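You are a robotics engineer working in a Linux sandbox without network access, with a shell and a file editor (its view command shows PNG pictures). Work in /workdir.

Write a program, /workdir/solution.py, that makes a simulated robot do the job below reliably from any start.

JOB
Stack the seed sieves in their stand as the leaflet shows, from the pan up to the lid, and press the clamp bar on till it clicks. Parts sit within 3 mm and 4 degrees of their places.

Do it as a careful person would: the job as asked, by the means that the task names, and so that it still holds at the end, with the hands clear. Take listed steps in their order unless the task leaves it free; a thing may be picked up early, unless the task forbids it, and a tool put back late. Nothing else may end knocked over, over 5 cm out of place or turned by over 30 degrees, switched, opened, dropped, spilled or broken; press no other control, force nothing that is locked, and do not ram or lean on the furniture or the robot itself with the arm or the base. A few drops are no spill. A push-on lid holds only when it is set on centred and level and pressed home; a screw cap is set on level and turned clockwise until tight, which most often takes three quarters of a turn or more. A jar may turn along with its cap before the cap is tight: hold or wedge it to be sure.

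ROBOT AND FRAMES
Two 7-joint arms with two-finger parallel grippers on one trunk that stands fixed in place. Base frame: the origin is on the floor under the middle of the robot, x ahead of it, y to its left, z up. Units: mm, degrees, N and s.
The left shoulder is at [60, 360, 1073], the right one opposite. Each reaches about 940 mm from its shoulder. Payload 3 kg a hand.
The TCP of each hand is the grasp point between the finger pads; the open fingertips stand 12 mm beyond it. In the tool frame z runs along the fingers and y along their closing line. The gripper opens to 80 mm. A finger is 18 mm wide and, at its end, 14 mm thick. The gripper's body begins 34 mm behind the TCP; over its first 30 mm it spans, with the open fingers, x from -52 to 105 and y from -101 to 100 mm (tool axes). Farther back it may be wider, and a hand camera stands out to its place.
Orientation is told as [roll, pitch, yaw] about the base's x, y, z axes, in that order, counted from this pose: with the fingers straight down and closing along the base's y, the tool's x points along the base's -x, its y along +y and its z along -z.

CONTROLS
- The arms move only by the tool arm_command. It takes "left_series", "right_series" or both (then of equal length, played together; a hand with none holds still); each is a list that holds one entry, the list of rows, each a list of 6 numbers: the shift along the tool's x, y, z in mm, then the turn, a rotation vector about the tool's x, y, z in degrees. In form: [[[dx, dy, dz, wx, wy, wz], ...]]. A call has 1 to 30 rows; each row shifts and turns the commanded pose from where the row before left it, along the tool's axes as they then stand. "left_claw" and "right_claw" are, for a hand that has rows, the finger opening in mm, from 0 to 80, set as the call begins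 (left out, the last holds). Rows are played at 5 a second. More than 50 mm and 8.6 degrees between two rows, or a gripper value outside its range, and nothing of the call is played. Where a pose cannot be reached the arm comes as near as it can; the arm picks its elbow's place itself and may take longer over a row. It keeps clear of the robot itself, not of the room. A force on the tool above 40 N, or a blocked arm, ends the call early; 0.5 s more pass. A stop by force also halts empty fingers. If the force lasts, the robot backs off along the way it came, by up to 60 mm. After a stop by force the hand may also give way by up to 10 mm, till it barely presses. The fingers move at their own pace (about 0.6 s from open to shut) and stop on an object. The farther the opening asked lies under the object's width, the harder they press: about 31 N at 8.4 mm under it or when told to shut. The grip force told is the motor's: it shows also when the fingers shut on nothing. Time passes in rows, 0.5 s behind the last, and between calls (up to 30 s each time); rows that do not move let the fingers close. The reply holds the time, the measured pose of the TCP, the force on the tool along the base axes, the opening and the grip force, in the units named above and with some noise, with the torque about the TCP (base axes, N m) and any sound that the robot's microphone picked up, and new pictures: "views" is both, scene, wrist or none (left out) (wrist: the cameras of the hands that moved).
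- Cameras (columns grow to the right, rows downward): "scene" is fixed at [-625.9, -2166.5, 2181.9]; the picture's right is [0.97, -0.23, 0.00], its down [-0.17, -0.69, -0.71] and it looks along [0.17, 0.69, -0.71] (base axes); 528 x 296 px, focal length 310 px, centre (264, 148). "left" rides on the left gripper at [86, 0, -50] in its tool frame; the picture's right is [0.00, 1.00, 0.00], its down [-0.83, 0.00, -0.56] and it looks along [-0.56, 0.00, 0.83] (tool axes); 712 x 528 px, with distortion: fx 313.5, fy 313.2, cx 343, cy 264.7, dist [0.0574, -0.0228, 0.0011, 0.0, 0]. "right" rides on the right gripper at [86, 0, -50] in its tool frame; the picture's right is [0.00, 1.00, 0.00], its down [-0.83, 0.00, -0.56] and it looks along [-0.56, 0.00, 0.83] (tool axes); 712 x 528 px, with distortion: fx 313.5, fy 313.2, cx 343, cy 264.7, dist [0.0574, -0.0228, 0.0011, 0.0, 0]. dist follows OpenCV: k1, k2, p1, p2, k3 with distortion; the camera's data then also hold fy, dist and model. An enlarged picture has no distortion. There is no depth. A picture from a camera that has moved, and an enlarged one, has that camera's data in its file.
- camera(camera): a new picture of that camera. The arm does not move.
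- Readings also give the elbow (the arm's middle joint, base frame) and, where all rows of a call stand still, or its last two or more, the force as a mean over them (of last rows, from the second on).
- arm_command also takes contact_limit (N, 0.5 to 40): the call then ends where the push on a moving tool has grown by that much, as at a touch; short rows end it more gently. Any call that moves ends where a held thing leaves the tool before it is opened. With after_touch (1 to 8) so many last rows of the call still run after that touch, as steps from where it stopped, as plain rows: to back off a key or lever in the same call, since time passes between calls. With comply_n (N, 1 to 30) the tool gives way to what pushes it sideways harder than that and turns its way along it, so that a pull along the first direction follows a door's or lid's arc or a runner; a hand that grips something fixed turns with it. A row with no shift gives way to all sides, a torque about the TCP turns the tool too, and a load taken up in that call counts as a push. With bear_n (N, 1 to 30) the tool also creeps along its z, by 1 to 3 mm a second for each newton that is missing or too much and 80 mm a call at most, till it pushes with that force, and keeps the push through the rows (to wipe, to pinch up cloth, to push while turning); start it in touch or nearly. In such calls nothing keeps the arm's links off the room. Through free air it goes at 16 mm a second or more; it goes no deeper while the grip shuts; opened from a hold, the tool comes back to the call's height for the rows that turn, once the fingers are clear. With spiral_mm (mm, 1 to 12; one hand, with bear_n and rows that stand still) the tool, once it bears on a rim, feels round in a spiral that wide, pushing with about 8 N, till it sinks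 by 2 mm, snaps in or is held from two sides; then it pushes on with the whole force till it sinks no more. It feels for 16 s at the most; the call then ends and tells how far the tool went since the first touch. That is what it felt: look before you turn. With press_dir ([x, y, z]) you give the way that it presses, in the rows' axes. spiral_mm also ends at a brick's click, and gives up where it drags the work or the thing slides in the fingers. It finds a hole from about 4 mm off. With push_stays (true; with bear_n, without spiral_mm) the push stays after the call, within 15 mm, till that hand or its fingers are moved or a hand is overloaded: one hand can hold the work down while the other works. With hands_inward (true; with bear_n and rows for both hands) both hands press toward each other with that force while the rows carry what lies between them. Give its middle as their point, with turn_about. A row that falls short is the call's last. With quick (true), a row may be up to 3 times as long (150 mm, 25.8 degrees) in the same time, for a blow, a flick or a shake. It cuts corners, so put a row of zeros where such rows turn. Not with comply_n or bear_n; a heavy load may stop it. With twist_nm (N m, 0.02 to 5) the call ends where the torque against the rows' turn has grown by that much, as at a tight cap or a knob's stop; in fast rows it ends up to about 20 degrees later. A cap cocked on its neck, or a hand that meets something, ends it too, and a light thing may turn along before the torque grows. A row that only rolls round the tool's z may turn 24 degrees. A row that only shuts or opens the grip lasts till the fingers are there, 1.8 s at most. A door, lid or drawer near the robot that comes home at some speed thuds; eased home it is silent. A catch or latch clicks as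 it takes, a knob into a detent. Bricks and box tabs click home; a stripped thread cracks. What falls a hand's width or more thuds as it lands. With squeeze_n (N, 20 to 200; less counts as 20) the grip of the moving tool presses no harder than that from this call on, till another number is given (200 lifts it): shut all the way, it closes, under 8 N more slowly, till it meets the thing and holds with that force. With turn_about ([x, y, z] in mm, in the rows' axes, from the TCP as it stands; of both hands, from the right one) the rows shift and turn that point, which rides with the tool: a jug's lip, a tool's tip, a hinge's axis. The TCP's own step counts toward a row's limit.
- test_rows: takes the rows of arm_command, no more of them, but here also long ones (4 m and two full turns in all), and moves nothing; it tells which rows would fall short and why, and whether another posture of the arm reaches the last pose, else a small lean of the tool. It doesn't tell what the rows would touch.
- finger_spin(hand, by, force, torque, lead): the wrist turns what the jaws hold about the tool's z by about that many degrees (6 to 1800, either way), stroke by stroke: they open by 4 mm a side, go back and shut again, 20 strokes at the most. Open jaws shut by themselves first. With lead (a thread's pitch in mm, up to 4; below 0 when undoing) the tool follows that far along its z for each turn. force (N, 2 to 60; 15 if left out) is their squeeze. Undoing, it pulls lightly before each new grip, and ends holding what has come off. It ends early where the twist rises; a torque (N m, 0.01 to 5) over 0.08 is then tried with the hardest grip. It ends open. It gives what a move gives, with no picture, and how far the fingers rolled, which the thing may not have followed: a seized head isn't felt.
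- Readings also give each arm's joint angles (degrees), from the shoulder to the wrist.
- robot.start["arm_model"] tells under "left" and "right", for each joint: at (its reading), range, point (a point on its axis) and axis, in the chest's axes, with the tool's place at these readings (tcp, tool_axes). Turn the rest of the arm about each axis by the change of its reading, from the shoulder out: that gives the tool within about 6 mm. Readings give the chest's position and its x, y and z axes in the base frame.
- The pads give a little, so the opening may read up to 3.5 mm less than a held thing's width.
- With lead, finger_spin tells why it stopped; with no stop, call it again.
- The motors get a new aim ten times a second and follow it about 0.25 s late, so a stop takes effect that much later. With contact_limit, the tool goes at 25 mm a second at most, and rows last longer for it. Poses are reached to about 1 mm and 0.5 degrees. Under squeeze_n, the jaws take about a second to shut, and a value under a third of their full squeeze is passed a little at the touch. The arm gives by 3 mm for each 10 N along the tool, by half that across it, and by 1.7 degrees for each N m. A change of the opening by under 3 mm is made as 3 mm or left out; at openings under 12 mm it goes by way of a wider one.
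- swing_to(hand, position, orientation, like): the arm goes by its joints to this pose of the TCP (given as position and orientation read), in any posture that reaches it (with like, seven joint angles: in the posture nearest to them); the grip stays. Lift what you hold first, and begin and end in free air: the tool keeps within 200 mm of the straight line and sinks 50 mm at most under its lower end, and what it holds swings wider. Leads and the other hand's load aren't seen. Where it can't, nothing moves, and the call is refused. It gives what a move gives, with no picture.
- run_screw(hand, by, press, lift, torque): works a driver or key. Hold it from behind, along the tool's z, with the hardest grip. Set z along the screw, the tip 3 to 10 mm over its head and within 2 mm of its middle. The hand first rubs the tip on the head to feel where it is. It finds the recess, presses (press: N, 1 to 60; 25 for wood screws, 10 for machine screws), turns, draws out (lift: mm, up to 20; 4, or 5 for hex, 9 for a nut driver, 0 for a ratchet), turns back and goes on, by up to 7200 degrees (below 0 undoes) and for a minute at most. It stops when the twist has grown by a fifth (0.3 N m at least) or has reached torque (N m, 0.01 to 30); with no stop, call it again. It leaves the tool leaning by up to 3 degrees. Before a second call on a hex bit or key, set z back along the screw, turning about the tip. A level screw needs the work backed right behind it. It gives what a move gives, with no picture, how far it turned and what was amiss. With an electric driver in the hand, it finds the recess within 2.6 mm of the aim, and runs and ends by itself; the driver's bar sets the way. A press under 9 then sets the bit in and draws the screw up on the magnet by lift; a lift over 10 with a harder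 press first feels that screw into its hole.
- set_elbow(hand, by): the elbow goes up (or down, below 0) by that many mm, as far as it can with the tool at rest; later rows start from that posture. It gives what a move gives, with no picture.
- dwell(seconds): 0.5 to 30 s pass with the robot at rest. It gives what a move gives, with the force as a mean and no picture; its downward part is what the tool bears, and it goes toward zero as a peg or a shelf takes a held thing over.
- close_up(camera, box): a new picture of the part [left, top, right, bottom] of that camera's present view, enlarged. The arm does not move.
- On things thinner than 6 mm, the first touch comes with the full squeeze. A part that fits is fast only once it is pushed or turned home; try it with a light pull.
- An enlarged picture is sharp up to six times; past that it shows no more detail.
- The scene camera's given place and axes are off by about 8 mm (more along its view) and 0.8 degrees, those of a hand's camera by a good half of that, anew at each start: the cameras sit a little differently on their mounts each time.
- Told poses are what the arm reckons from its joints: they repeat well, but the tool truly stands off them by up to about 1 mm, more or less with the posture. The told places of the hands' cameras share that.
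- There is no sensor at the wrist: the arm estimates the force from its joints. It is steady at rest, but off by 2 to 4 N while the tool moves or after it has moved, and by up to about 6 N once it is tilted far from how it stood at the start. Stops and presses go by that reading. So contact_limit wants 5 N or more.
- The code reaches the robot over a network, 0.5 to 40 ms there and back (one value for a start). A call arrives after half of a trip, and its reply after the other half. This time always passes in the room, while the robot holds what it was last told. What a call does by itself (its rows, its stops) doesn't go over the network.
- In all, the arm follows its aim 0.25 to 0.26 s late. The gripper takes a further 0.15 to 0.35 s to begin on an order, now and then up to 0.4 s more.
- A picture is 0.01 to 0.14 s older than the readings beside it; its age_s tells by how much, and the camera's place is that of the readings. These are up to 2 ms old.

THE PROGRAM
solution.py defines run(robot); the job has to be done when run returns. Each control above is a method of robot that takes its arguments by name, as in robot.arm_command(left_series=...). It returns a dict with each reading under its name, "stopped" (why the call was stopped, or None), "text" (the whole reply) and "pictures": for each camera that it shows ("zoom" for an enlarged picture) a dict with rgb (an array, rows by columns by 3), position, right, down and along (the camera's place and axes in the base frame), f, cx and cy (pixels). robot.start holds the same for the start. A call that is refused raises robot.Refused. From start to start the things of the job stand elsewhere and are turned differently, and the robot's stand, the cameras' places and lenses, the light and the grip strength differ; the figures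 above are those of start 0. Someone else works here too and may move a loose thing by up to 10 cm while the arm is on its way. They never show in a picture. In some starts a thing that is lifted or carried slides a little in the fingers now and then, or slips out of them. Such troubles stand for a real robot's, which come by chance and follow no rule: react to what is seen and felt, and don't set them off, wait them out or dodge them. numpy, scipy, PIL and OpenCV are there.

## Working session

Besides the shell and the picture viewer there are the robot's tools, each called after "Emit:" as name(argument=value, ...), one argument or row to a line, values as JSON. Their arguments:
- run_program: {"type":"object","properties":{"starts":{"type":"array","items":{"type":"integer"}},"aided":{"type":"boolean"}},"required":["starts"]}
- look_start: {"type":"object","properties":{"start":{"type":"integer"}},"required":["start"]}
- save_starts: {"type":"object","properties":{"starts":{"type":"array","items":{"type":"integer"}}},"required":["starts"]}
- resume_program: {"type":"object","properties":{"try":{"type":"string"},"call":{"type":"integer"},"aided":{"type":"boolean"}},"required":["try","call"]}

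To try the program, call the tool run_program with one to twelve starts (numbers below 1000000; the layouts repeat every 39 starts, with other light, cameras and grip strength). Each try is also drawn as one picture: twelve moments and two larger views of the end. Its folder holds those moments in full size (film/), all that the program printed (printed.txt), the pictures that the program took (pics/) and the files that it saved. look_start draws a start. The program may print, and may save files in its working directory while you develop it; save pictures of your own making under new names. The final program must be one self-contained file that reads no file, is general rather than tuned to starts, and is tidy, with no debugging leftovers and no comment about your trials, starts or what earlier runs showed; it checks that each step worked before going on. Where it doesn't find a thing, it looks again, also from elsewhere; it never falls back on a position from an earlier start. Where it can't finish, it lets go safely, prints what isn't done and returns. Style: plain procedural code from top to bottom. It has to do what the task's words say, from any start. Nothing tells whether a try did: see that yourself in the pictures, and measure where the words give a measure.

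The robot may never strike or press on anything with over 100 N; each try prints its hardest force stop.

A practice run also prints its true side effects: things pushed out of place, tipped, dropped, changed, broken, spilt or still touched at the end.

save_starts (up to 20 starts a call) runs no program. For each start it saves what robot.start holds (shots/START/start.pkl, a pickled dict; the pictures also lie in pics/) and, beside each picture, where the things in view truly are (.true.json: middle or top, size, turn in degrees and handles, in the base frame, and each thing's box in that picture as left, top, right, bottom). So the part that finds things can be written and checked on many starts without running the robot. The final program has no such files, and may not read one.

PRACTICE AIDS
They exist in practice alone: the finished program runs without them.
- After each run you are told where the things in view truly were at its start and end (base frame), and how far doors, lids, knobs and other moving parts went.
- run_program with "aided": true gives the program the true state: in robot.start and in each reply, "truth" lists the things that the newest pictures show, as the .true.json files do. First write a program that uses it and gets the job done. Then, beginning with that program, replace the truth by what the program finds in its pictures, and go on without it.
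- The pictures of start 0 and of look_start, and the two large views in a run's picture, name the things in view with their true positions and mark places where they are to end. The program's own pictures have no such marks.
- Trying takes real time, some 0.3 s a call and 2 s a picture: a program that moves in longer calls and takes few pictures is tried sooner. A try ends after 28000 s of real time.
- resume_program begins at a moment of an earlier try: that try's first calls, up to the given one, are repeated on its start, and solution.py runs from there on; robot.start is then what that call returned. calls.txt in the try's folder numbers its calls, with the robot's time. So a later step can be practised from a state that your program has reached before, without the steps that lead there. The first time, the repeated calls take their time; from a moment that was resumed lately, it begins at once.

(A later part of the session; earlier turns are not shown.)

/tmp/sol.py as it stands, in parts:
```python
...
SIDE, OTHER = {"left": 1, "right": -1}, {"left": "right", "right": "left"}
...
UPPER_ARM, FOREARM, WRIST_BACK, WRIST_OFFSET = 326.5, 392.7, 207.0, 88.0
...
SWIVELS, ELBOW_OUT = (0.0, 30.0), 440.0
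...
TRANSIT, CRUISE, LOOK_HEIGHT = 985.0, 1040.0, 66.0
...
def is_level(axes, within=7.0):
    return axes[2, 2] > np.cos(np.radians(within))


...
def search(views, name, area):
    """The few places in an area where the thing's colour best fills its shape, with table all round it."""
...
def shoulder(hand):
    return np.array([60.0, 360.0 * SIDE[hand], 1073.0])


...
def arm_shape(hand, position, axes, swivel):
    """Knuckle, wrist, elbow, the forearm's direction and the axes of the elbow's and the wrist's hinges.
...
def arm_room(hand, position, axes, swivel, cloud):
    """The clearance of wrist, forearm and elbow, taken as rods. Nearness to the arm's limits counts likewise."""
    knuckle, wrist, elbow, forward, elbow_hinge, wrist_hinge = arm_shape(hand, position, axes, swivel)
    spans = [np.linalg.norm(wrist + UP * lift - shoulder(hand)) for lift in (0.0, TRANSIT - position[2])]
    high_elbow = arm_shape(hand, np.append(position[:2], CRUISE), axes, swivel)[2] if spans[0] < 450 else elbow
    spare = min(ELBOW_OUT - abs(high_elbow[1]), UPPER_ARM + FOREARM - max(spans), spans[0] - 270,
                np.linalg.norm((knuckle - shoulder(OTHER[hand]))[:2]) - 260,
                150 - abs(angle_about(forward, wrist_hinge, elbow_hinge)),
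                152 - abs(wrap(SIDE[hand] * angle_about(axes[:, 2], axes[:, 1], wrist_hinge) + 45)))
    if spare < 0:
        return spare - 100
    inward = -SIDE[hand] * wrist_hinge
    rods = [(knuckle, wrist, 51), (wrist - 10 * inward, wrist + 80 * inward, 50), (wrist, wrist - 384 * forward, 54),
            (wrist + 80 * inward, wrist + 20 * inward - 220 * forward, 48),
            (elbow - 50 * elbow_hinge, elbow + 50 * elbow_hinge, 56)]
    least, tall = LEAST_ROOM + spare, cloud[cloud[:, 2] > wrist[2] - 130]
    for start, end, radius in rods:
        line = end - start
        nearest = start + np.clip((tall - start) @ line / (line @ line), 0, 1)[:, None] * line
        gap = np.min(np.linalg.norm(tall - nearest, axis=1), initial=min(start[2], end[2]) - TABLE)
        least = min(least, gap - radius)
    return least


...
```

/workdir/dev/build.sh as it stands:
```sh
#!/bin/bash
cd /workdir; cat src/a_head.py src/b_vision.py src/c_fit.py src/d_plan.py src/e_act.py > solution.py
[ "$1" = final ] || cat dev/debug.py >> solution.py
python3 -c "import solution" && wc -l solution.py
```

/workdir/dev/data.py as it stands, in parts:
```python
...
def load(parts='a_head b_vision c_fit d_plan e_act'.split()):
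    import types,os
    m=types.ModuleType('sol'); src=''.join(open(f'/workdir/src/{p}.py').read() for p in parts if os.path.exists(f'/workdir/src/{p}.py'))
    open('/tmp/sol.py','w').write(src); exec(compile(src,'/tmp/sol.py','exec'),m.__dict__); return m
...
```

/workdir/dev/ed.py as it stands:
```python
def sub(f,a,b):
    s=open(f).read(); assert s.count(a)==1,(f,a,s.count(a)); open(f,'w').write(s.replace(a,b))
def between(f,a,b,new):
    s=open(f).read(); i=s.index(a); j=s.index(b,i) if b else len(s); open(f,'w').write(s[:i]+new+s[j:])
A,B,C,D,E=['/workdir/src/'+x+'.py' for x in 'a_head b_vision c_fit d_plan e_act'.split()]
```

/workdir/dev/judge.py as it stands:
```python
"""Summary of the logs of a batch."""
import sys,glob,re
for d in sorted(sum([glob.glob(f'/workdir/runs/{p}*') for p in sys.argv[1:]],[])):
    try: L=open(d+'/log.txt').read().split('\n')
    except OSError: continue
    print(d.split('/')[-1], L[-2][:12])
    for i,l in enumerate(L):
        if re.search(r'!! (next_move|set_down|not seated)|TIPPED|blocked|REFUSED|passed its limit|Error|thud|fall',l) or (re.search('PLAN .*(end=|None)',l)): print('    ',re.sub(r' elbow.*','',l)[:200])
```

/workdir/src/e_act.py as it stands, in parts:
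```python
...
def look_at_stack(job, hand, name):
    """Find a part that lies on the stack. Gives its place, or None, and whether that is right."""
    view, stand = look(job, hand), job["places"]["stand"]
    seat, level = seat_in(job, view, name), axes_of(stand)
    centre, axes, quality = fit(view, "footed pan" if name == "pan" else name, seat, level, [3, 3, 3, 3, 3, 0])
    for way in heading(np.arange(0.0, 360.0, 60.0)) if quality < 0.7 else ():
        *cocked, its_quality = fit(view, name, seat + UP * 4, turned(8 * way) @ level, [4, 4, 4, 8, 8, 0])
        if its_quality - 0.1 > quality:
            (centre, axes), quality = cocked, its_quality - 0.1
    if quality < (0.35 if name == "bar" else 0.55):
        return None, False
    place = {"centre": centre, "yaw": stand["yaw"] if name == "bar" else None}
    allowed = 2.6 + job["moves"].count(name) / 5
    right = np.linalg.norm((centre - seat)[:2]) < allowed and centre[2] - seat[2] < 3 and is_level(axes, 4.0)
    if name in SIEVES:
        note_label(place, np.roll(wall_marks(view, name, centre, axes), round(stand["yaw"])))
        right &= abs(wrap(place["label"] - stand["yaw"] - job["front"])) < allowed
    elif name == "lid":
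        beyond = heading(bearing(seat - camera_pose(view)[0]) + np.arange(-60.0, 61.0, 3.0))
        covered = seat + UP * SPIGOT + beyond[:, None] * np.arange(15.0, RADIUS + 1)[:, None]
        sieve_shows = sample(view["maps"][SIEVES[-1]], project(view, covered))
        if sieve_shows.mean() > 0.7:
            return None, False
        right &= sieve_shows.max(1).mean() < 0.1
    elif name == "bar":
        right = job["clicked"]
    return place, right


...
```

```bash
cd /workdir && PYTHONPATH=dev python3 - <<'EOF'
from ed import *
sub(D,'''    high_elbow = arm_shape(hand, np.append(position[:2], CRUISE), axes, swivel)[2] if spans[0] < 450 else elbow
    spare = min(ELBOW_OUT - abs(high_elbow[1]), UPPER_ARM + FOREARM - max(spans), spans[0] - 270,
                np.linalg.norm((knuckle - shoulder(OTHER[hand]))[:2]) - 260,
''','''    high_wrist, high_elbow = wrist, elbow
    if spans[0] < 450:
        high_wrist, high_elbow = arm_shape(hand, np.append(position[:2], CRUISE), axes, swivel)[1:3]
    spare = min(ELBOW_OUT - abs(high_elbow[1]), UPPER_ARM + FOREARM - max(spans), spans[0] - 270,
                np.linalg.norm((high_wrist - shoulder(hand))[:2]) - 195,
                np.linalg.norm((knuckle - shoulder(OTHER[hand]))[:2]) - 260,
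''')
EOF
cat > /tmp/a.py <<'EOF'
import sys,re; sys.path.insert(0,'dev')
from data import *
import os
S=load(); R=[]
# label error of the held sieve, just before it is lowered, against where the label stands
for run in sorted(os.listdir('runs')):
    if run[:3] not in ('025','026','027','029','030'): continue
    L=open(f'runs/{run}/log.txt').read().split('\n'); last=None
    for l in L:
        m=re.search(r'held \{name=(\w+) .*label=([\d.]+)',l)
        if m: last=(m[1],float(m[2]))
        m=re.search(r'fit (?:base|stand) .*true yaw ([-\d.]+)',l)
        if m: st=float(m[1])
        m=re.search(r'fit (\w+) .*true yaw ([-\d.]+)',l)
        if m and m[1] in S.SIEVES: ty=float(m[2])
        m=re.search(r'SEATED (\w+) .*label=([\d.]+)',l)
        if m and last and last[0]==m[1]:
            R.append((last[1]-180,(ty-st+90)%180-90,(float(m[2])-90-ty+90)%180-90,m[1],run))
R.sort()
A=np.array([r[:3] for r in R])
for lo in range(-70,70,10):
    k=(A[:,0]>=lo)&(A[:,0]<lo+10)
    if k.any(): print(lo,k.sum(),'final err mean %.1f max %.0f'%(A[k,1].mean(),np.abs(A[k,1]).max()),' review err mean %.1f max %.0f'%(A[k,2].mean(),np.abs(A[k,2]).max()))
print([r for r in R if abs(r[1])>1.5])
EOF
python3 /tmp/a.py
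```

```text
-70 2 final err mean 0.0 max 0  review err mean 0.5 max 1
-60 55 final err mean 0.0 max 1  review err mean -0.3 max 2
-50 30 final err mean 0.2 max 1  review err mean -0.4 max 1
-40 9 final err mean -0.2 max 1  review err mean -0.2 max 1
30 2 final err mean -0.5 max 1  review err mean -1.0 max 1
40 11 final err mean -0.2 max 1  review err mean -0.1 max 1
50 34 final err mean 0.0 max 2  review err mean 0.0 max 1
60 2 final err mean -1.0 max 1  review err mean 1.0 max 1
[(58.0, -2.0, 1.0, 'red', '030_start207')]
```

```bash
cd /workdir && grep -B40 '!! not seated' runs/032_start286/log.txt | grep -v 'fit ' | sed 's/ elbow.*//' | cut -c1-200 | tail -22; cat > /tmp/a.py <<'EOF'
import sys,re,glob,numpy as np,collections
E=[];P=[]
for f in sorted(glob.glob('runs/03[12]*/log.txt')+glob.glob('runs/025*/log.txt')):
    for l in open(f):
        m=re.search(r'stand \{centre=.*?yaw=([-\d.]+)',l)
        if m: st=float(m[1])
        m=re.search(r'fit (?:base|stand) \[([^\]]*)\]',l)
        if m: b=np.array(m[1].split(),float)
        m=re.search(r'SEATED (\w+) \{centre=\[([^\]]*)\]',l)
        if m: P.append(np.hypot(*(np.array(m[2].split(),float)-b)[:2]))
        m=re.search(r'SEATED (\w+) .*label=([\d.]+)',l)
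        if m: E.append(abs((float(m[2])-st)%180-90))
print(len(E),np.histogram(E,np.arange(0,3.6,.5))[0],np.histogram(P,np.arange(0,4.1,.5))[0])
EOF
python3 /tmp/a.py
```

```text
 356.4       #140 r 12  -> [753.7 -33.6 1038.9] [0.0 0.0 -70.2] F [0.5 0.8 0.0] w 57.80  
 359.4       #141 swing r -> [694.5 -175.8 1039.8] [0.2 0.1 -45.9] J (16 21 0 95 0 64 62) w 57.80  
 361.3       #142 r 4  -> [694.8 -175.6 985.0] [-0.1 -0.3 -45.9] F [-1.5 1.0 0.7] w 57.80  
 362.6       #143 picture right
 362.6    label 135.00 this 135.00
 362.6    held {name=yellow centre=[0.1 0.3 24.9] opening=72.00 label=135.00 seen=True} 
 362.6       #144 r 3 {contact_limit=9.00} -> [694.1 -175.8 860.1] [-0.1 0.6 -45.9] F [0.2 -0.1 0.1] w 57.80  
 368.4       #145 picture right
 368.4    label 135.00 this 135.00
 368.4    held {name=yellow centre=[0.4 0.1 24.8] opening=72.00 label=135.00 seen=True} 
 368.4    aim [694.0 -174.7 817.0]  consensus 
 368.4       #146 r 1 {contact_limit=9.00} -> [694.7 -174.7 851.2] [-0.1 0.6 -45.9] F [-2.0 0.4 0.3] w 57.80  
 369.6       #147 r 1 {contact_limit=9.00} -> [694.2 -175.9 852.3] [-0.1 0.6 -45.9] F [-1.1 1.1 -0.8] w 57.80  
 370.3       #148 r 1 {contact_limit=9.00} -> [694.0 -174.7 852.5] [0.4 0.4 -45.9] F [-0.9 0.1 -1.1] w 57.80  
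 371.0       #149 r 1 {contact_limit=9.00} -> [695.1 -175.4 851.1] [-0.3 0.2 -45.9] F [-1.2 1.0 -1.1] w 57.80  
 371.7       #150 r 9 {contact_limit=6.00} -> [694.7 -174.9 842.1] [0.3 0.4 -45.9] F [-0.5 0.3 2.6] w 57.00 stopped in row 9 (right hand): the force on the tool changed by as much as was asked; the  
 374.0 touch_down left 0.27
 374.0       #151 r 1 {right_claw=72.00} -> [694.6 -174.9 842.1] [0.3 0.4 -45.9] F [-0.4 0.3 1.7] w 72.00  
 374.9       #152 r 3  -> [694.1 -175.4 908.5] [-0.1 0.6 -45.9] F [-1.5 0.2 -0.6] w 72.00  
 376.0       #153 picture right
 376.0    label 100.00 this 100.00
 376.0 !! not seated yellow {centre=[694.4 -174.6 816.4] yaw=None label=100.00}
175 [120  26  28   1   0   0   0] [ 62 109  46  22   4   2   0   0]
```

```bash
cd /workdir && PYTHONPATH=dev python3 - <<'EOF'
from ed import *
sub(E,'''    allowed = 2.6 + job["moves"].count(name) / 5
    right = np.linalg.norm((centre - seat)[:2]) < allowed and centre[2] - seat[2] < 3 and is_level(axes, 4.0)
''','''    leeway = job["moves"].count(name) / 5
    right = np.linalg.norm((centre - seat)[:2]) < 2.5 + leeway and centre[2] - seat[2] < 3 and is_level(axes, 4.0)
''')
sub(E,'''- job["front"])) < allowed
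''','''- job["front"])) < 1.7 + leeway
''')
EOF
cat dev/t_plan.py | head -40; (python3 dev/t_plan.py $(seq 0 2 38) > /tmp/t0 & python3 dev/t_plan.py $(seq 1 2 38) > /tmp/t1; wait); sort -n /tmp/t0 /tmp/t1 | cut -c1-200
```

```text
import sys,time; sys.path.insert(0,'/workdir/dev')
from data import *
S=load(); np.set_printoptions(precision=0,suppress=True,linewidth=200)
def mkjob(s,jitter=None):
    T=layout(s)
    P={k:dict(centre=np.array(t['centre'][:2]+[740.]),yaw=t['yaw'] if k in('bar','stand','leaflet') else None) for k,t in T.items()}
    for k in S.SIEVES:
        if k in P: P[k].update(label=T[k]['yaw']-90,marks=np.zeros(360))
    xy=np.array([p['centre'][:2] for k,p in P.items() if k!='leaflet']); lo,hi=xy.min(0)-[45,150],xy.max(0)+[200,45]
    job=dict(places=P,front=90,seated=[],hand='right',bare=((S.GRID>lo)&(S.GRID<hi)).all(-1)*1.)
    if 'leaflet' in P:
        d=(S.GRID-P['leaflet']['centre'][:2])@S.turned(S.UP*P['leaflet']['yaw'])[:2,:2]; job['bare'][(abs(d)<[210,97]).all(-1)]=0
    return job
def simulate(job,only=None):
    P=job['places']; o=[]
    early=[n for n in S.PARTS if n in P and S.hemmed_in(job,n)]
    for i,n in enumerate(early+S.PARTS):
        if n not in P: o.append(n+'?'); job['seated'].append(n); continue
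        r=n[:3]
        for k in range(6 if not only or n in only else 0):
            try: p=S.plan_for(job,n)
            except RuntimeError: r+=' NONE'; break
            job['hand']=p['hand']
            if 'end' in p:
                d=p['end']-p['point']; L=np.linalg.norm(d)-8; fr=min(S.room(p['hand'],p['point']+d*t,p['yaw'],p['pitch'],0,S.obstacles(job,n)) for t in np.linspace(0,1,12))
                r+=f" shove({p['hand'][0]}{fr:.0f} p{p['pitch']:.0f} y{S.wrap(p['yaw']-S.bearing(d)):.0f} to{S.bearing(d):.0f} d{L:.0f})"; P[n]=S.moved_place(P[n],P[n]['centre']+S.unit(d)*L,0); continue
            fr=min(14,S.room(p['hand'],p['point'],p['yaw'],p['pitch'],S.GRIPS[n][2],S.obstacles(job,n))); off=np.hypot(*(p['point']-P[n]['centre'])[:2])
            r+=f" {p['hand'][0]}{fr:.0f}"+(f"p{p['pitch']:.0f}" if p['pitch'] else '')+(f'o{off:.0f}' if off>15 else '')
            if 'spot' not in p: r+=f"/{S.grip_room(n,p['hand'],S.seat_of(job,n),p['put'],p['pitch'],S.obstacles(job,n)):.0f}"; break
            P[n]=S.moved_place(P[n],p['spot'],p['put']-p['yaw'])
            if i<len(early): break
        if i<len(early): o.append('EARLY '+r); continue
        job['seated'].append(n)
        P[n]=dict(centre=S.seat_of(job,n),yaw=P['stand']['yaw'] if n=='bar' else None)
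        if not only or n in only: o.append(r)
    return '|'.join(o)
if __name__=='__main__':
    only=[a for a in sys.argv[1:] if not a.isdigit()]
    for s in [int(a) for a in sys.argv[1:] if a.isdigit()] or range(39):
        t0=time.time(); print(s,simulate(mkjob(s),only),round(time.time()-t0),flush=True)
0 pan r14/10|blu r14/9|gre r11/9|yel l14 r14/9|ora r14/9|red r14/9|lid r14/7|bar r11/14 5
1 pan r14/10|blu r10/9|gre r14/9|yel l14p25 l14/9|ora r14/9|red l14/9|lid l14p10 l14/7|bar l14o60 l14/14 15
2 pan r14/10|blu r12/9|gre r14/9|yel l14/9|ora l14/9|red l14p15 l14/9|lid l14/7|bar l10p45o60 l14/14 7
3 pan r14/10|blu l14/9|gre l9/8|yel l14p20 l14/9|ora l14/9|red l14/9|lid l14/7|bar l14p15o60 l14/14 9
4 pan r14/10|blu r10/9|gre r14/9|yel r14p20 r14/9|ora r14p5 r14/9|red l8/9|lid l14/7|bar l14/14 10
5 pan r14/10|blu l14/9|gre l14/9|yel r14p25 r14/9|ora r9/9|red r14p10 r14/9|lid r14/7|bar shove(r11 p0 y-180 to106 d20) r14o60 l14/14 17
6 pan l14/10|blu l14/9|gre l14/9|yel r14p10 r14/9|ora r14/9|red r14/9|lid l14p10 l14/7|bar l14/14 10
7 pan r14/10|blu r14/9|gre r14/9|yel r14p15 r14/9|ora r14/9|red l14/9|lid l14/7|bar l14p15o40 l14/14 9
8 pan r14/10|blu r14/9|gre r14/9|yel r14p20 r14/9|ora l11/8|red r14p10 r14/9|lid l14/7|bar l12o40 l14/14 12
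9 pan r14/10|blu r14/9|gre r14/9|yel r14p5 r14/9|ora l14/9|red r14/9|lid r14/7|bar r12p20o60 r14/14 7
10 pan r14/10|blu r14p30 r14/9|gre r14/9|yel r14/9|ora l14p50 l14/9|red l10/9|lid l14/7|bar l14/14 17
11 pan r14/10|blu r14p5 r14/9|gre r14/9|yel r14p30 r14/9|ora r14/9|red r14/9|lid r14/7|bar shove(l4 p0 y-85 to15 d20) r1p25o60 r14/14 139
12 pan r14/10|blu l14p15 l14/9|gre l14/9|yel r14/9|ora r14/9|red r10/9|lid l14p15 l14/7|bar l14p5o20 l14/14 16
13 pan r14/10|blu l14p5 r14/9|gre r14/9|yel r14/9|ora r14/9|red r14p30 r14/9|lid r14/7|bar r14/14 13
14 pan r14/10|blu r14p5 r14/9|gre r14/9|yel r14p15 r14/9|ora r14/9|red l14/9|lid l14/7|bar l14/14 11
15 pan r14/10|blu l14/9|gre l14/9|yel r14/9|ora r14/9|red l14/9|lid l14/7|bar l14/14 2
16 pan r14/10|blu l14p20 l14/9|gre l14/9|yel l14/9|ora l14 l14/9|red l14p10 l14/9|lid l14/7|bar l14/14 15
17 pan r14/10|blu r14/9|green?|yel l14p30 l14/9|ora l14p10 l14/9|red r14/9|lid r14/7|bar r14/14 13
18 pan r14/10|blu l14p5 l14/9|gre l14/9|yel r14p5 r14/9|ora r8/4|red l14/9|lid l14/7|bar l12/14 9
19 pan r14/10|blu l14/9|gre l14/9|yel l14p15 l14/9|ora r9/9|red r14/9|lid r14/7|bar r14o60 r14/14 9
20 pan r14/10|blu r14p5 r14/9|gre r12/9|yel r14p15 r14/9|ora r14/9|red r11/9|lid r14/7|bar r14/14 10
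21 pan r14/10|blu r14/9|gre r14/9|yel l14p5 r14/9|ora r14/9|red r13p35 r14/9|lid r14/7|bar r14o40 r14/14 16
22 pan r14/10|blu r14/9|green?|yel r14p5 r14/9|ora l14/9|red l14p15 l14/9|lid l14/7|bar l12o40 l14/14 11
23 pan r14/10|blu r14/9|gre r14/9|yel r14p15 r14/9|ora r14/9|red r14/9|lid r14/7|bar r14/14 7
24 pan r14/10|blu r14/9|gre r14/9|yel l14/9|ora l14p15 l14/9|red l14 l14/9|lid l11/7|bar l14o60 r14/14 9
25 pan r14/10|blu r14/9|gre r14/9|yel l14 r14/9|ora r14/9|red l14 r14/9|lid r14/7|bar r13o60 r14/14 10
26 pan r14/10|blu r14/9|gre r14/9|yel r14/9|ora r14/9|red l14p5 l10/9|lid l14/7|bar l14/14 5
27 pan r14/10|blu l14/9|gre l14/9|yel r8/8|ora r12/9|red l13p15 l14/9|lid l14/7|bar l14/14 5
28 pan r14/10|blu l14p5 l14/9|gre l12/9|yel r14/9|ora r14p10 r14/9|red r14/9|lid?|bar shove(l10 p0 y180 to95 d30) l11o20 l14/14 15
29 pan r14/10|blu r12/9|gre r14/9|yel r10/9|ora l14/9|red r14p5 r14/9|lid l9/7|bar l14/14 5
30 pan r14/10|blu r14/9|gre r14/9|yel l14p20 l14/9|ora r14p10 r14/9|red r14p10 r14/9|lid r14/7|bar r14/14 17
31 pan r14/10|blu r14/9|green?|yel r14p25 r14/9|ora r11/9|red l8/9|lid l14/7|bar l14/14 8
32 pan l14p5 l14/10|blu l14p5 l14/9|gre l14/9|yel r14 r14/9|ora r10/9|red l14/9|lid l14/7|bar l14o40 l14/14 16
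33 pan r14/10|blu l14p25 l14/9|gre l14/9|yel l14/9|ora l14/9|red l14/9|lid l14/7|bar l14/14 8
34 pan r14/10|blu r11/9|gre r14/9|yel r2p50 r14/9|ora r14/9|red r10/9|lid r14/7|bar r14o60 r14/14 21
35 pan?|blu l14/9|gre l14/9|yel l14p10 l14/9|ora l14/9|red l14/9|lid l14/7|bar l14/14 5
36 pan r14/10|blu l14p15 l14/9|gre l14/9|yel l14/9|ora l14/9|red l14/9|lid l14/7|bar r14o60 r14/14 6
37 pan r14/10|blu r14/9|gre r14/9|yel r14/9|ora r10/9|red l14p25 l14/9|lid l14/7|bar l14/14 8
38 EARLY ora r2p-25|pan r14/10|blu r14/5|gre r14/9|yel l14 r14/9|ora r14/9|red r14/9|lid r14p35 r14/7|bar r14/14 31
```

```bash
cd /workdir && dev/build.sh && awk 'length>120{print FILENAME": "FNR}' src/*.py
```

```text
1449 solution.py
```

Emit:
run_program(
  starts=[297,298,299,300,301,302,303,304,305,306,307,308],
  aided=false,
)

```text
start 297: the program ran to its end; ended at 598 s after 266 calls; force stops 0; side effects: none; picture: runs/033_start297/film.png
truly, at the start (base frame, mm): sieve stand middle [525.0, -23.0, 832.0], turned 3.0 degrees; seed pan middle [341.0, 99.0, 753.0], turned -146.0 degrees; blue sieve middle [679.0, 102.0, 753.0], turned 153.0 degrees; green sieve middle [441.0, 109.0, 753.0], turned -130.0 degrees; yellow sieve middle [785.0, 84.0, 753.0], turned -160.0 degrees; orange sieve middle [659.0, -15.0, 753.0], turned 175.0 degrees; red sieve middle [652.0, -134.0, 753.0], turned -59.0 degrees; sieve lid middle [514.0, -138.0, 753.0], turned 26.0 degrees; clamp bar middle [381.0, -142.0, 746.0], turned -8.0 degrees; leaflet middle [554.0, -317.0, 873.0], turned -176.0 degrees
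truly, at the end (base frame, mm): sieve stand middle [525.0, -23.0, 832.0], turned 3.0 degrees; seed pan middle [525.0, -23.0, 767.0], turned -147.0 degrees; blue sieve middle [525.0, -23.0, 788.0], turned -178.0 degrees; green sieve middle [526.0, -24.0, 809.0], turned -177.0 degrees; yellow sieve middle [526.0, -23.0, 830.0], turned -177.0 degrees; orange sieve middle [526.0, -24.0, 851.0], turned -177.0 degrees; red sieve middle [525.0, -23.0, 872.0], turned -177.0 degrees; sieve lid middle [525.0, -23.0, 893.0], turned 26.0 degrees; clamp bar middle [525.0, -23.0, 913.0], turned 2.0 degrees
blue: it is not where it was
The sieves are stacked and the bar has clicked home.

start 298: the program ran to its end; ended at 534 s after 249 calls; force stops 0; side effects: none; picture: runs/033_start298/film.png
truly, at the start (base frame, mm): sieve stand middle [773.0, -93.0, 832.0], turned 173.0 degrees; seed pan middle [668.0, 45.0, 753.0], turned 149.0 degrees; blue sieve middle [465.0, 88.0, 753.0], turned 14.0 degrees; green sieve middle [258.0, 23.0, 753.0], turned -76.0 degrees; yellow sieve middle [771.0, 85.0, 753.0], turned 126.0 degrees; orange sieve middle [557.0, 33.0, 753.0], turned 83.0 degrees; red sieve middle [679.0, 146.0, 753.0], turned -96.0 degrees; sieve lid middle [360.0, 49.0, 753.0], turned 119.0 degrees; clamp bar middle [516.0, -105.0, 746.0], turned -161.0 degrees; leaflet middle [627.0, -281.0, 873.0], turned 177.0 degrees
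truly, at the end (base frame, mm): sieve stand middle [773.0, -93.0, 832.0], turned 173.0 degrees; seed pan middle [774.0, -93.0, 767.0], turned 149.0 degrees; blue sieve middle [773.0, -94.0, 788.0], turned -7.0 degrees; green sieve middle [774.0, -94.0, 809.0], turned -6.0 degrees; yellow sieve middle [773.0, -93.0, 830.0], turned -7.0 degrees; orange sieve middle [773.0, -93.0, 851.0], turned -7.0 degrees; red sieve middle [773.0, -93.0, 872.0], turned -7.0 degrees; sieve lid middle [773.0, -93.0, 893.0], turned 119.0 degrees; clamp bar middle [773.0, -93.0, 913.0], turned 173.0 degrees
The sieves are stacked and the bar has clicked home.

start 299: the program ran to its end; ended at 493 s after 225 calls; force stops 0; side effects: none; picture: runs/033_start299/film.png
truly, at the start (base frame, mm): sieve stand middle [506.0, -9.0, 832.0], turned 173.0 degrees; seed pan middle [300.0, 88.0, 753.0], turned 78.0 degrees; blue sieve middle [737.0, -33.0, 753.0], turned 40.0 degrees; green sieve middle [349.0, -94.0, 753.0], turned 105.0 degrees; yellow sieve middle [672.0, 105.0, 753.0], turned 105.0 degrees; orange sieve middle [484.0, 131.0, 753.0], turned 178.0 degrees; red sieve middle [807.0, 83.0, 753.0], turned -95.0 degrees; sieve lid middle [558.0, -121.0, 753.0], turned 69.0 degrees; clamp bar middle [371.0, 64.0, 746.0], turned -86.0 degrees; leaflet middle [555.0, -341.0, 873.0], turned 171.0 degrees
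truly, at the end (base frame, mm): sieve stand middle [506.0, -9.0, 832.0], turned 173.0 degrees; seed pan middle [506.0, -8.0, 767.0], turned 78.0 degrees; blue sieve middle [507.0, -8.0, 788.0], turned -7.0 degrees; green sieve middle [507.0, -8.0, 809.0], turned -7.0 degrees; yellow sieve middle [506.0, -9.0, 830.0], turned -8.0 degrees; orange sieve middle [507.0, -8.0, 851.0], turned -7.0 degrees; red sieve middle [506.0, -9.0, 872.0], turned -7.0 degrees; sieve lid middle [506.0, -9.0, 893.0], turned 70.0 degrees; clamp bar middle [506.0, -9.0, 913.0], turned -7.0 degrees
The sieves are stacked and the bar has clicked home.

start 300: the program ran to its end; ended at 428 s after 201 calls; force stops 0; side effects: none; picture: runs/033_start300/film.png
truly, at the start (base frame, mm): sieve stand middle [574.0, 29.0, 832.0], turned -8.0 degrees; seed pan middle [292.0, -20.0, 753.0], turned 77.0 degrees; blue sieve middle [598.0, -153.0, 753.0], turned -135.0 degrees; green sieve middle [717.0, 120.0, 753.0], turned 66.0 degrees; yellow sieve middle [756.0, -144.0, 753.0], turned 25.0 degrees; orange sieve middle [599.0, 143.0, 753.0], turned -37.0 degrees; red sieve middle [791.0, 22.0, 753.0], turned -102.0 degrees; sieve lid middle [385.0, 49.0, 753.0], turned -12.0 degrees; clamp bar middle [344.0, -94.0, 746.0], turned -170.0 degrees; leaflet middle [565.0, -337.0, 873.0], turned -174.0 degrees
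truly, at the end (base frame, mm): sieve stand middle [574.0, 29.0, 832.0], turned -8.0 degrees; seed pan middle [574.0, 28.0, 767.0], turned 77.0 degrees; blue sieve middle [574.0, 28.0, 788.0], turned -8.0 degrees; green sieve middle [574.0, 28.0, 809.0], turned -8.0 degrees; yellow sieve middle [574.0, 29.0, 830.0], turned -8.0 degrees; orange sieve middle [574.0, 29.0, 851.0], turned -8.0 degrees; red sieve middle [573.0, 29.0, 872.0], turned -8.0 degrees; sieve lid middle [574.0, 28.0, 893.0], turned -12.0 degrees; clamp bar middle [574.0, 29.0, 913.0], turned 173.0 degrees
The sieves are stacked and the bar has clicked home.

start 301: the program ran to its end; ended at 986 s after 409 calls; force stops 0; side effects: none; picture: runs/033_start301/film.png
truly, at the start (base frame, mm): sieve stand middle [532.0, -33.0, 832.0], turned 167.0 degrees; seed pan middle [395.0, 85.0, 753.0], turned 177.0 degrees; blue sieve middle [809.0, 80.0, 753.0], turned 64.0 degrees; green sieve middle [566.0, 101.0, 753.0], turned 29.0 degrees; yellow sieve middle [735.0, -128.0, 753.0], turned -157.0 degrees; orange sieve middle [693.0, -35.0, 753.0], turned 179.0 degrees; red sieve middle [665.0, 100.0, 753.0], turned -174.0 degrees; sieve lid middle [338.0, -76.0, 753.0], turned 174.0 degrees; clamp bar middle [476.0, -160.0, 746.0], turned 5.0 degrees; leaflet middle [569.0, -326.0, 873.0], turned 180.0 degrees
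truly, at the end (base frame, mm): sieve stand middle [532.0, -32.0, 832.0], turned 168.0 degrees; seed pan middle [533.0, -32.0, 767.0], turned 179.0 degrees; blue sieve middle [533.0, -32.0, 788.0], turned -11.0 degrees; green sieve middle [533.0, -31.0, 809.0], turned -13.0 degrees; yellow sieve middle [533.0, -31.0, 830.0], turned -12.0 degrees; orange sieve middle [533.0, -31.0, 851.0], turned -12.0 degrees; red sieve middle [533.0, -31.0, 872.0], turned -12.0 degrees; sieve lid middle [532.0, -32.0, 893.0], turned 175.0 degrees; clamp bar middle [532.0, -32.0, 913.0], turned -12.0 degrees
blue: it is not where it was
blue: the hand has no room to seat it
blue: the hand has no room to seat it
blue: the hand did not get there
The sieves are stacked and the bar has clicked home.

start 302: the program ran to its end; ended at 457 s after 220 calls; force stops 0; side effects: none; picture: runs/033_start302/film.png
truly, at the start (base frame, mm): sieve stand middle [506.0, -38.0, 832.0], turned 83.0 degrees; seed pan middle [370.0, -67.0, 753.0], turned 143.0 degrees; blue sieve middle [672.0, 138.0, 753.0], turned -159.0 degrees; green sieve middle [376.0, 62.0, 753.0], turned 70.0 degrees; yellow sieve middle [642.0, -107.0, 753.0], turned 164.0 degrees; orange sieve middle [799.0, 111.0, 753.0], turned -125.0 degrees; red sieve middle [814.0, -82.0, 753.0], turned 137.0 degrees; sieve lid middle [640.0, -13.0, 753.0], turned -142.0 degrees; clamp bar middle [271.0, -119.0, 746.0], turned -88.0 degrees; leaflet middle [633.0, -293.0, 873.0], turned -179.0 degrees
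truly, at the end (base frame, mm): sieve stand middle [506.0, -38.0, 832.0], turned 83.0 degrees; seed pan middle [507.0, -38.0, 767.0], turned 151.0 degrees; blue sieve middle [507.0, -38.0, 788.0], turned -97.0 degrees; green sieve middle [507.0, -38.0, 809.0], turned -98.0 degrees; yellow sieve middle [507.0, -38.0, 830.0], turned -97.0 degrees; orange sieve middle [507.0, -38.0, 851.0], turned -98.0 degrees; red sieve middle [507.0, -38.0, 872.0], turned -97.0 degrees; sieve lid middle [507.0, -38.0, 893.0], turned -142.0 degrees; clamp bar middle [506.0, -38.0, 913.0], turned -97.0 degrees
The sieves are stacked and the bar has clicked home.

start 303: the program ran to its end; ended at 641 s after 271 calls; force stops 1, the hardest at 40 N; side effects: none; picture: runs/033_start303/film.png
truly, at the start (base frame, mm): sieve stand middle [561.0, -97.0, 832.0], turned -179.0 degrees; seed pan middle [709.0, 42.0, 753.0], turned -149.0 degrees; blue sieve middle [647.0, -229.0, 753.0], turned -176.0 degrees; green sieve middle [356.0, 40.0, 753.0], turned -54.0 degrees; yellow sieve middle [852.0, 34.0, 753.0], turned 140.0 degrees; orange sieve middle [846.0, -162.0, 753.0], turned 161.0 degrees; red sieve middle [729.0, -132.0, 753.0], turned 93.0 degrees; sieve lid middle [503.0, 32.0, 753.0], turned 37.0 degrees; clamp bar middle [385.0, -209.0, 746.0], turned -7.0 degrees; leaflet middle [545.0, -416.0, 873.0], turned 180.0 degrees
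truly, at the end (base frame, mm): sieve stand middle [561.0, -97.0, 832.0], turned -179.0 degrees; seed pan middle [560.0, -97.0, 767.0], turned -151.0 degrees; blue sieve middle [561.0, -96.0, 788.0], turned -179.0 degrees; green sieve middle [561.0, -96.0, 809.0], turned -179.0 degrees; yellow sieve middle [560.0, -97.0, 830.0], turned -179.0 degrees; orange sieve middle [561.0, -96.0, 851.0], turned -178.0 degrees; red sieve middle [561.0, -97.0, 872.0], turned -178.0 degrees; sieve lid middle [561.0, -96.0, 893.0], turned 37.0 degrees; clamp bar middle [561.0, -97.0, 913.0], turned 1.0 degrees
The sieves are stacked and the bar has clicked home.

start 304: the program ran to its end; ended at 474 s after 211 calls; force stops 0; side effects: none; picture: runs/033_start304/film.png
truly, at the start (base frame, mm): sieve stand middle [477.0, 1.0, 832.0], turned -161.0 degrees; seed pan middle [412.0, 148.0, 753.0], turned 161.0 degrees; blue sieve middle [687.0, 74.0, 753.0], turned -124.0 degrees; yellow sieve middle [873.0, -92.0, 753.0], turned 114.0 degrees; orange sieve middle [510.0, -125.0, 753.0], turned -73.0 degrees; red sieve middle [826.0, 154.0, 753.0], turned -168.0 degrees; sieve lid middle [704.0, -57.0, 753.0], turned -83.0 degrees; clamp bar middle [294.0, 103.0, 746.0], turned -110.0 degrees; leaflet middle [611.0, -294.0, 873.0], turned -177.0 degrees
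truly, at the end (base frame, mm): sieve stand middle [477.0, 1.0, 832.0], turned -161.0 degrees; seed pan middle [476.0, 1.0, 767.0], turned 163.0 degrees; blue sieve middle [477.0, 1.0, 788.0], turned -161.0 degrees; green sieve middle [477.0, 2.0, 809.0], turned -161.0 degrees; yellow sieve middle [477.0, 1.0, 830.0], turned -160.0 degrees; orange sieve middle [478.0, 0.0, 851.0], turned -161.0 degrees; red sieve middle [477.0, 0.0, 872.0], turned -161.0 degrees; sieve lid middle [477.0, 1.0, 893.0], turned -83.0 degrees; clamp bar middle [477.0, 1.0, 913.0], turned -161.0 degrees
The sieves are stacked and the bar has clicked home.

start 305: the program ran to its end; ended at 649 s after 286 calls; force stops 0; side effects: none; picture: runs/033_start305/film.png
truly, at the start (base frame, mm): sieve stand middle [520.0, 22.0, 832.0], turned 87.0 degrees; seed pan middle [638.0, 42.0, 753.0], turned -174.0 degrees; blue sieve middle [636.0, -48.0, 753.0], turned 40.0 degrees; green sieve middle [296.0, -117.0, 753.0], turned 97.0 degrees; yellow sieve middle [745.0, -144.0, 753.0], turned -78.0 degrees; orange sieve middle [485.0, -150.0, 753.0], turned 82.0 degrees; red sieve middle [772.0, 55.0, 753.0], turned -120.0 degrees; sieve lid middle [540.0, 168.0, 753.0], turned -140.0 degrees; clamp bar middle [414.0, 19.0, 746.0], turned 110.0 degrees; leaflet middle [517.0, -323.0, 873.0], turned -174.0 degrees
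truly, at the end (base frame, mm): sieve stand middle [520.0, 22.0, 832.0], turned 87.0 degrees; seed pan middle [520.0, 21.0, 767.0], turned -173.0 degrees; blue sieve middle [520.0, 21.0, 788.0], turned -92.0 degrees; green sieve middle [520.0, 22.0, 809.0], turned -92.0 degrees; yellow sieve middle [520.0, 22.0, 830.0], turned -92.0 degrees; orange sieve middle [520.0, 23.0, 851.0], turned -92.0 degrees; red sieve middle [520.0, 22.0, 872.0], turned -92.0 degrees; sieve lid middle [520.0, 23.0, 893.0], turned -140.0 degrees; clamp bar middle [520.0, 22.0, 913.0], turned 87.0 degrees
red: it is not where it was
The sieves are stacked and the bar has clicked home.

start 306: the program ran to its end; ended at 545 s after 249 calls; force stops 1, the hardest at 40 N; side effects: none; picture: runs/033_start306/film.png
truly, at the start (base frame, mm): sieve stand middle [577.0, 66.0, 832.0], turned -91.0 degrees; seed pan middle [326.0, 93.0, 753.0], turned -153.0 degrees; blue sieve middle [865.0, 57.0, 753.0], turned 57.0 degrees; green sieve middle [286.0, -44.0, 753.0], turned 156.0 degrees; yellow sieve middle [732.0, 0.0, 753.0], turned 165.0 degrees; orange sieve middle [766.0, 139.0, 753.0], turned -67.0 degrees; red sieve middle [658.0, -125.0, 753.0], turned -83.0 degrees; sieve lid middle [432.0, 108.0, 753.0], turned 148.0 degrees; clamp bar middle [550.0, -105.0, 746.0], turned 129.0 degrees; leaflet middle [545.0, -335.0, 873.0], turned -168.0 degrees
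truly, at the end (base frame, mm): sieve stand middle [577.0, 66.0, 832.0], turned -91.0 degrees; seed pan middle [577.0, 65.0, 767.0], turned -152.0 degrees; blue sieve middle [577.0, 65.0, 788.0], turned -90.0 degrees; green sieve middle [578.0, 66.0, 809.0], turned -91.0 degrees; yellow sieve middle [578.0, 66.0, 830.0], turned -92.0 degrees; orange sieve middle [579.0, 66.0, 851.0], turned -92.0 degrees; red sieve middle [578.0, 66.0, 872.0], turned -91.0 degrees; sieve lid middle [578.0, 66.0, 893.0], turned 148.0 degrees; clamp bar middle [577.0, 66.0, 913.0], turned 89.0 degrees
blue: it slipped out of the fingers
yellow: it is not where it was
The sieves are stacked and the bar has clicked home.

start 307: the program ran to its end; ended at 595 s after 249 calls; force stops 0; side effects: none; picture: runs/033_start307/film.png
truly, at the start (base frame, mm): sieve stand middle [572.0, -69.0, 832.0], turned -93.0 degrees; seed pan middle [378.0, 12.0, 753.0], turned -32.0 degrees; blue sieve middle [698.0, -101.0, 753.0], turned -75.0 degrees; green sieve middle [460.0, 115.0, 753.0], turned 24.0 degrees; yellow sieve middle [898.0, -63.0, 753.0], turned -64.0 degrees; orange sieve middle [719.0, 10.0, 753.0], turned -177.0 degrees; red sieve middle [701.0, 103.0, 753.0], turned -70.0 degrees; sieve lid middle [585.0, 124.0, 753.0], turned -33.0 degrees; clamp bar middle [401.0, -137.0, 746.0], turned -170.0 degrees; leaflet middle [612.0, -322.0, 873.0], turned 178.0 degrees
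truly, at the end (base frame, mm): sieve stand middle [572.0, -69.0, 832.0], turned -93.0 degrees; seed pan middle [573.0, -68.0, 767.0], turned -32.0 degrees; blue sieve middle [572.0, -68.0, 788.0], turned -93.0 degrees; green sieve middle [572.0, -69.0, 809.0], turned -92.0 degrees; yellow sieve middle [573.0, -68.0, 830.0], turned -92.0 degrees; orange sieve middle [573.0, -68.0, 851.0], turned -92.0 degrees; red sieve middle [573.0, -69.0, 872.0], turned -93.0 degrees; sieve lid middle [573.0, -69.0, 893.0], turned -34.0 degrees; clamp bar middle [572.0, -69.0, 913.0], turned -93.0 degrees
pan: it is not where it was
The sieves are stacked and the bar has clicked home.

start 308: the program ran to its end; ended at 439 s after 210 calls; force stops 0; side effects: none; picture: runs/033_start308/film.png
truly, at the start (base frame, mm): sieve stand middle [566.0, -119.0, 832.0], turned 166.0 degrees; seed pan middle [305.0, 63.0, 753.0], turned -168.0 degrees; blue sieve middle [721.0, 122.0, 753.0], turned -164.0 degrees; green sieve middle [422.0, -61.0, 753.0], turned -8.0 degrees; yellow sieve middle [805.0, 24.0, 753.0], turned -149.0 degrees; orange sieve middle [693.0, 20.0, 753.0], turned -42.0 degrees; red sieve middle [565.0, 110.0, 753.0], turned -77.0 degrees; sieve lid middle [397.0, 122.0, 753.0], turned 91.0 degrees; clamp bar middle [331.0, -98.0, 746.0], turned 90.0 degrees; leaflet middle [544.0, -333.0, 873.0], turned 174.0 degrees
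truly, at the end (base frame, mm): sieve stand middle [566.0, -119.0, 832.0], turned 166.0 degrees; seed pan middle [567.0, -120.0, 767.0], turned -171.0 degrees; blue sieve middle [566.0, -120.0, 788.0], turned -14.0 degrees; green sieve middle [567.0, -119.0, 809.0], turned -14.0 degrees; yellow sieve middle [566.0, -119.0, 830.0], turned -15.0 degrees; orange sieve middle [565.0, -119.0, 851.0], turned -15.0 degrees; red sieve middle [566.0, -119.0, 872.0], turned -15.0 degrees; sieve lid middle [566.0, -119.0, 893.0], turned 91.0 degrees; clamp bar middle [566.0, -119.0, 913.0], turned 166.0 degrees
The sieves are stacked and the bar has clicked home.
```

```bash
cd /workdir && python3 dev/judge.py 033 | grep -v 'PLAN bar' | grep -v END | cut -c1-170; awk '/PLAN blue/{f=1} /SEATED blue/{f=0} f' runs/033_start301/log.txt | grep -E 'PLAN|label|held|!!|refine|ANY|touch|stopped|    blue|aim|front' | sed 's/ elbow.*//' | cut -c1-190 | head -120
```

```text
      108.7 TIPPED blue [676.0 96.5 748.3] up [1.7 2.9 9.4] merit 0.10 raised 0.00 1 
      108.7 !! next_move it is not where it was
      128.1 !! next_move it is not where it was
      221.8 !! next_move the hand has no room to seat it
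      334.5 !! next_move the hand has no room to seat it
      453.4 !! next_move the hand did not get there
      629.9       #267 r 28 {contact_limit=32.00} -> [562.2 -97.0 919.3] [-0.2 0.5 -178.6] F [-2.9 1.0 2.9] w 21.40 stopped in row 21 (right hand): the force on the tool 
      454.9 !! next_move it is not where it was
      127.6       #48 l 11  -> [853.5 60.2 955.1] [-0.1 24.7 160.0] F [1.5 1.5 -0.3] w 0.00 stopped in row 8 (left hand): the held thing left the tool; the commanded pose
      129.9 !! set_down it slipped out of the fingers
      129.9 !! next_move it slipped out of the fingers
      313.7 !! next_move it is not where it was
      534.6       #245 l 28 {contact_limit=32.00} -> [576.9 65.7 918.4] [0.1 -0.1 -91.5] F [-2.4 1.3 1.2] w 21.40 stopped in row 26 (left hand): the force on the tool pas
       70.8 !! next_move it is not where it was
      334.2 REFUSED swing_to it found no way there; nothing moved
      341.1 REFUSED swing_to it found no way there; nothing moved
      343.2 REFUSED swing_to it found no way there; nothing moved
  97.2 PLAN blue {merit=16.47 hand=left yaw=160.00 pitch=5.00 point=[807.4 81.2 764.5] put=100.00 spot=[300.0 120.0 740.0] opening=72.00} 3.19
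 120.8 ANY blue [809.5 80.1 740.9] up [-0.0 0.0 10.0] merit 1.01 raised 0.00 1 
 120.8    label 334.00 this 334.00
 120.8 refine blue {centre=[809.5 80.3 740.0] yaw=None label=334.00} [0.8 -2.6 5.3 0.3 0.2 -0.1]
 120.8 PLAN blue {merit=16.39 hand=left yaw=160.00 pitch=5.00 point=[807.6 80.9 764.5] put=100.00 spot=[300.0 120.0 740.0] opening=72.00} 3.46
 128.1 !! refine it is not where it was
 128.1 !! next_move it is not where it was
 156.3    label 82.00 this 82.00
 156.3    label 301.00 this 301.00
 156.3    label 113.00 this 113.00
 156.3    label 90.00 this 90.00
 156.3    label 96.00 this 96.00
 156.3     blue {centre=[826.8 160.6 740.0] yaw=None label=82.00} 
 156.3     green {centre=[565.1 102.0 740.0] yaw=None label=301.00} 
 156.3     yellow {centre=[735.0 -128.0 740.0] yaw=None label=113.00} 
 156.3     orange {centre=[693.3 -35.0 740.0] yaw=None label=90.00} 
 156.3     red {centre=[664.6 101.3 740.0] yaw=None label=96.00} 
 156.3 PLAN blue {merit=10.35 hand=left yaw=319.00 pitch=0.00 point=[826.8 160.6 764.0] put=493.61 opening=72.00} 0.11
 186.7 ANY blue [825.8 159.4 740.2] up [0.0 -0.0 10.0] merit 1.02 raised 0.00 1 
 186.7    label 74.00 this 74.00
 186.7 refine blue {centre=[826.3 159.7 740.0] yaw=None label=74.00} [1.6 -2.6 5.6 0.3 0.1 -0.1]
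 186.7 PLAN blue {merit=11.59 hand=left yaw=311.00 pitch=0.00 point=[826.3 159.7 764.0] put=493.61 opening=72.00} 0.09
 203.8    label 332.00 this 234.00
 203.8 refine blue {centre=[825.7 160.8 740.0] yaw=None label=332.00} [1.6 -3.0 6.1 0.3 0.2 -0.1]
 205.7    label 21.00 this 21.00
 214.2    label 21.00 this 269.00
 214.2    held {name=blue centre=[-0.0 0.3 23.3] opening=72.00 label=21.00 seen=True} 
 221.8    label 21.00 this 0.00
 221.8    held {name=blue centre=[-0.5 0.2 23.5] opening=72.00 label=21.00 seen=True} 
 221.8    aim [531.9 -33.2 775.0]  consensus 
 221.8 !! next_move the hand has no room to seat it
 239.0       #87 l 15 {contact_limit=6.00} -> [826.0 160.0 763.9] [-0.1 -0.2 -48.8] F [0.9 1.2 -1.3] w 57.80 stopped in row 15 (left hand): the force on the tool changed by as much as was as
 242.9 touch_down left 0.00
 269.5    label 87.00 this 87.00
 269.5    label 302.00 this 302.00
 269.5    label 113.00 this 113.00
 269.5    label 90.00 this 90.00
 269.5    label 97.00 this 97.00
 269.5     blue {centre=[825.7 160.2 740.0] yaw=None label=87.00} 
 269.5     green {centre=[565.2 101.9 740.0] yaw=None label=302.00} 
 269.5     yellow {centre=[734.7 -128.0 740.0] yaw=None label=113.00} 
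 269.5     orange {centre=[693.0 -35.0 740.0] yaw=None label=90.00} 
 269.5     red {centre=[664.5 101.1 740.0] yaw=None label=97.00} 
 269.5 PLAN blue {merit=10.92 hand=left yaw=324.00 pitch=0.00 point=[825.7 160.2 764.0] put=493.54 opening=72.00} 0.09
 300.2 ANY blue [825.7 159.6 739.3] up [0.0 -0.0 10.0] merit 0.99 raised 0.00 1 
 300.2    label 81.00 this 81.00
 300.2 refine blue {centre=[825.8 159.7 740.0] yaw=None label=81.00} [1.8 -2.7 6.2 0.3 0.1 -0.1]
 300.2 PLAN blue {merit=11.88 hand=left yaw=318.00 pitch=0.00 point=[825.8 159.7 764.0] put=493.54 opening=72.00} 0.10
 316.4    label 331.00 this 0.00
 316.4 refine blue {centre=[824.8 160.8 740.0] yaw=None label=331.00} [1.8 -2.9 6.4 0.3 0.1 -0.1]
 318.2    label 13.00 this 13.00
 326.9    label 13.00 this 269.00
 326.9    held {name=blue centre=[0.3 0.2 23.8] opening=72.00 label=13.00 seen=True} 
 334.5    label 13.00 this 0.00
 334.5    held {name=blue centre=[0.1 0.2 23.8] opening=72.00 label=13.00 seen=True} 
 334.5    aim [531.7 -33.0 775.0]  consensus 
 334.5 !! next_move the hand has no room to seat it
 355.4 touch_down left -0.10
 382.3    label 82.00 this 82.00
 382.3    label 301.00 this 301.00
 382.3    label 113.00 this 113.00
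 382.3    label 90.00 this 90.00
 382.3    label 96.00 this 96.00
 382.3     blue {centre=[826.8 158.7 740.0] yaw=None label=82.00} 
 382.3     green {centre=[565.4 101.8 740.0] yaw=None label=301.00} 
 382.3     yellow {centre=[734.7 -128.2 740.0] yaw=None label=113.00} 
 382.3     orange {centre=[693.2 -35.2 740.0] yaw=None label=90.00} 
 382.3     red {centre=[664.7 101.0 740.0] yaw=None label=96.00} 
 382.3 PLAN blue {merit=9.83 hand=left yaw=319.00 pitch=0.00 point=[826.8 158.7 764.0] put=493.41 opening=72.00} 0.11
 413.3 ANY blue [826.7 159.0 739.5] up [0.0 -0.0 10.0] merit 1.00 raised 0.00 1 
 413.3    label 72.00 this 72.00
 413.3 refine blue {centre=[826.7 158.9 740.0] yaw=None label=72.00} [1.8 -2.8 6.4 0.3 0.1 -0.1]
 413.3 PLAN blue {merit=10.97 hand=left yaw=309.00 pitch=0.00 point=[826.7 158.9 764.0] put=493.41 opening=72.00} 0.12
 430.4    label 27.00 this 0.00
 430.4 refine blue {centre=[826.5 159.2 740.0] yaw=None label=27.00} [1.8 -2.8 6.5 0.3 0.1 -0.1]
 432.3    label 78.00 this 78.00
 440.6    label 78.00 this 0.00
 440.6    held {name=blue centre=[-0.8 0.4 23.8] opening=72.00 label=78.00 seen=True} 
 448.2    label 78.00 this 0.00
 448.2    held {name=blue centre=[-1.1 0.5 24.0] opening=72.00 label=78.00 seen=True} 
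 448.2    aim [531.4 -32.9 775.0]  consensus 
 448.2       #166 l 6 {contact_limit=9.00} -> [531.7 -37.0 812.6] [-0.9 1.3 173.7] F [-0.4 -3.2 -1.8] w 57.80 stopped in row 6 (left hand): the force on the tool changed by as much as was as
 450.5       #167 l 1 {contact_limit=9.00} -> [532.2 -38.1 812.8] [-0.8 1.7 176.4] F [-1.6 -2.4 -0.9] w 57.80 stopped in row 1 (left hand): the force on the tool changed by as much as was as
 452.3       #169 l 1 {contact_limit=9.00} -> [533.1 -35.7 814.9] [-0.2 1.0 178.2] F [-2.7 -4.6 0.5] w 57.80 stopped in row 1 (left hand): the force on the tool changed by as much as was ask
 453.4 !! next_move the hand did not get there
 473.1 touch_down left 0.10
 500.0    label 332.00 this 332.00
 500.0    label 301.00 this 301.00
 500.0    label 113.00 this 113.00
 500.0    label 90.00 this 90.00
 500.0    label 97.00 this 97.00
 500.0     blue {centre=[826.6 157.9 740.0] yaw=None label=332.00} 
 500.0     green {centre=[565.3 101.8 740.0] yaw=None label=301.00} 
 500.0     yellow {centre=[734.6 -128.0 740.0] yaw=None label=113.00} 
 500.0     orange {centre=[693.2 -35.0 740.0] yaw=None label=90.00} 
 500.0     red {centre=[664.6 101.1 740.0] yaw=None label=97.00} 
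 500.0 PLAN blue {merit=10.01 hand=left yaw=569.00 pitch=0.00 point=[826.6 157.9 764.0] put=494.41 opening=72.00} 0.08
 528.3 ANY blue [827.0 157.6 739.1] up [-0.2 -0.0 10.0] merit 0.91 raised 0.00 1 
 528.3    label 332.00 this 332.00
 528.3 refine blue {centre=[826.6 157.6 740.0] yaw=None label=332.00} [1.7 -2.7 6.5 0.3 0.1 -0.1]
 528.3 PLAN blue {merit=10.98 hand=left yaw=569.00 pitch=0.00 point=[826.6 157.6 764.0] put=494.41 opening=72.00} 0.09
 533.1    label 332.00 this 332.00
 533.1 refine blue {centre=[827.3 157.9 740.0] yaw=None label=332.00} [1.7 -2.8 6.6 0.3 0.1 -0.1]
 535.0    label 123.00 this 123.00
 542.2    label 123.00 this 123.00
 542.2    held {name=blue centre=[0.0 0.1 23.1] opening=72.00 label=123.00 seen=True} 
 549.9    label 123.00 this 123.00
 549.9    held {name=blue centre=[0.1 0.1 23.1] opening=72.00 label=123.00 seen=True} 
 549.9    aim [532.4 -31.7 775.0]  consensus 
 553.2       #212 l 10 {contact_limit=6.00} -> [531.9 -31.8 798.7] [0.1 0.2 134.5] F [-2.6 1.6 -1.4] w 57.10 stopped in row 10 (left hand): the force on the tool changed by as much as was as
 555.8 touch_down left 0.59
 557.8    label 258.00 this 258.00
```

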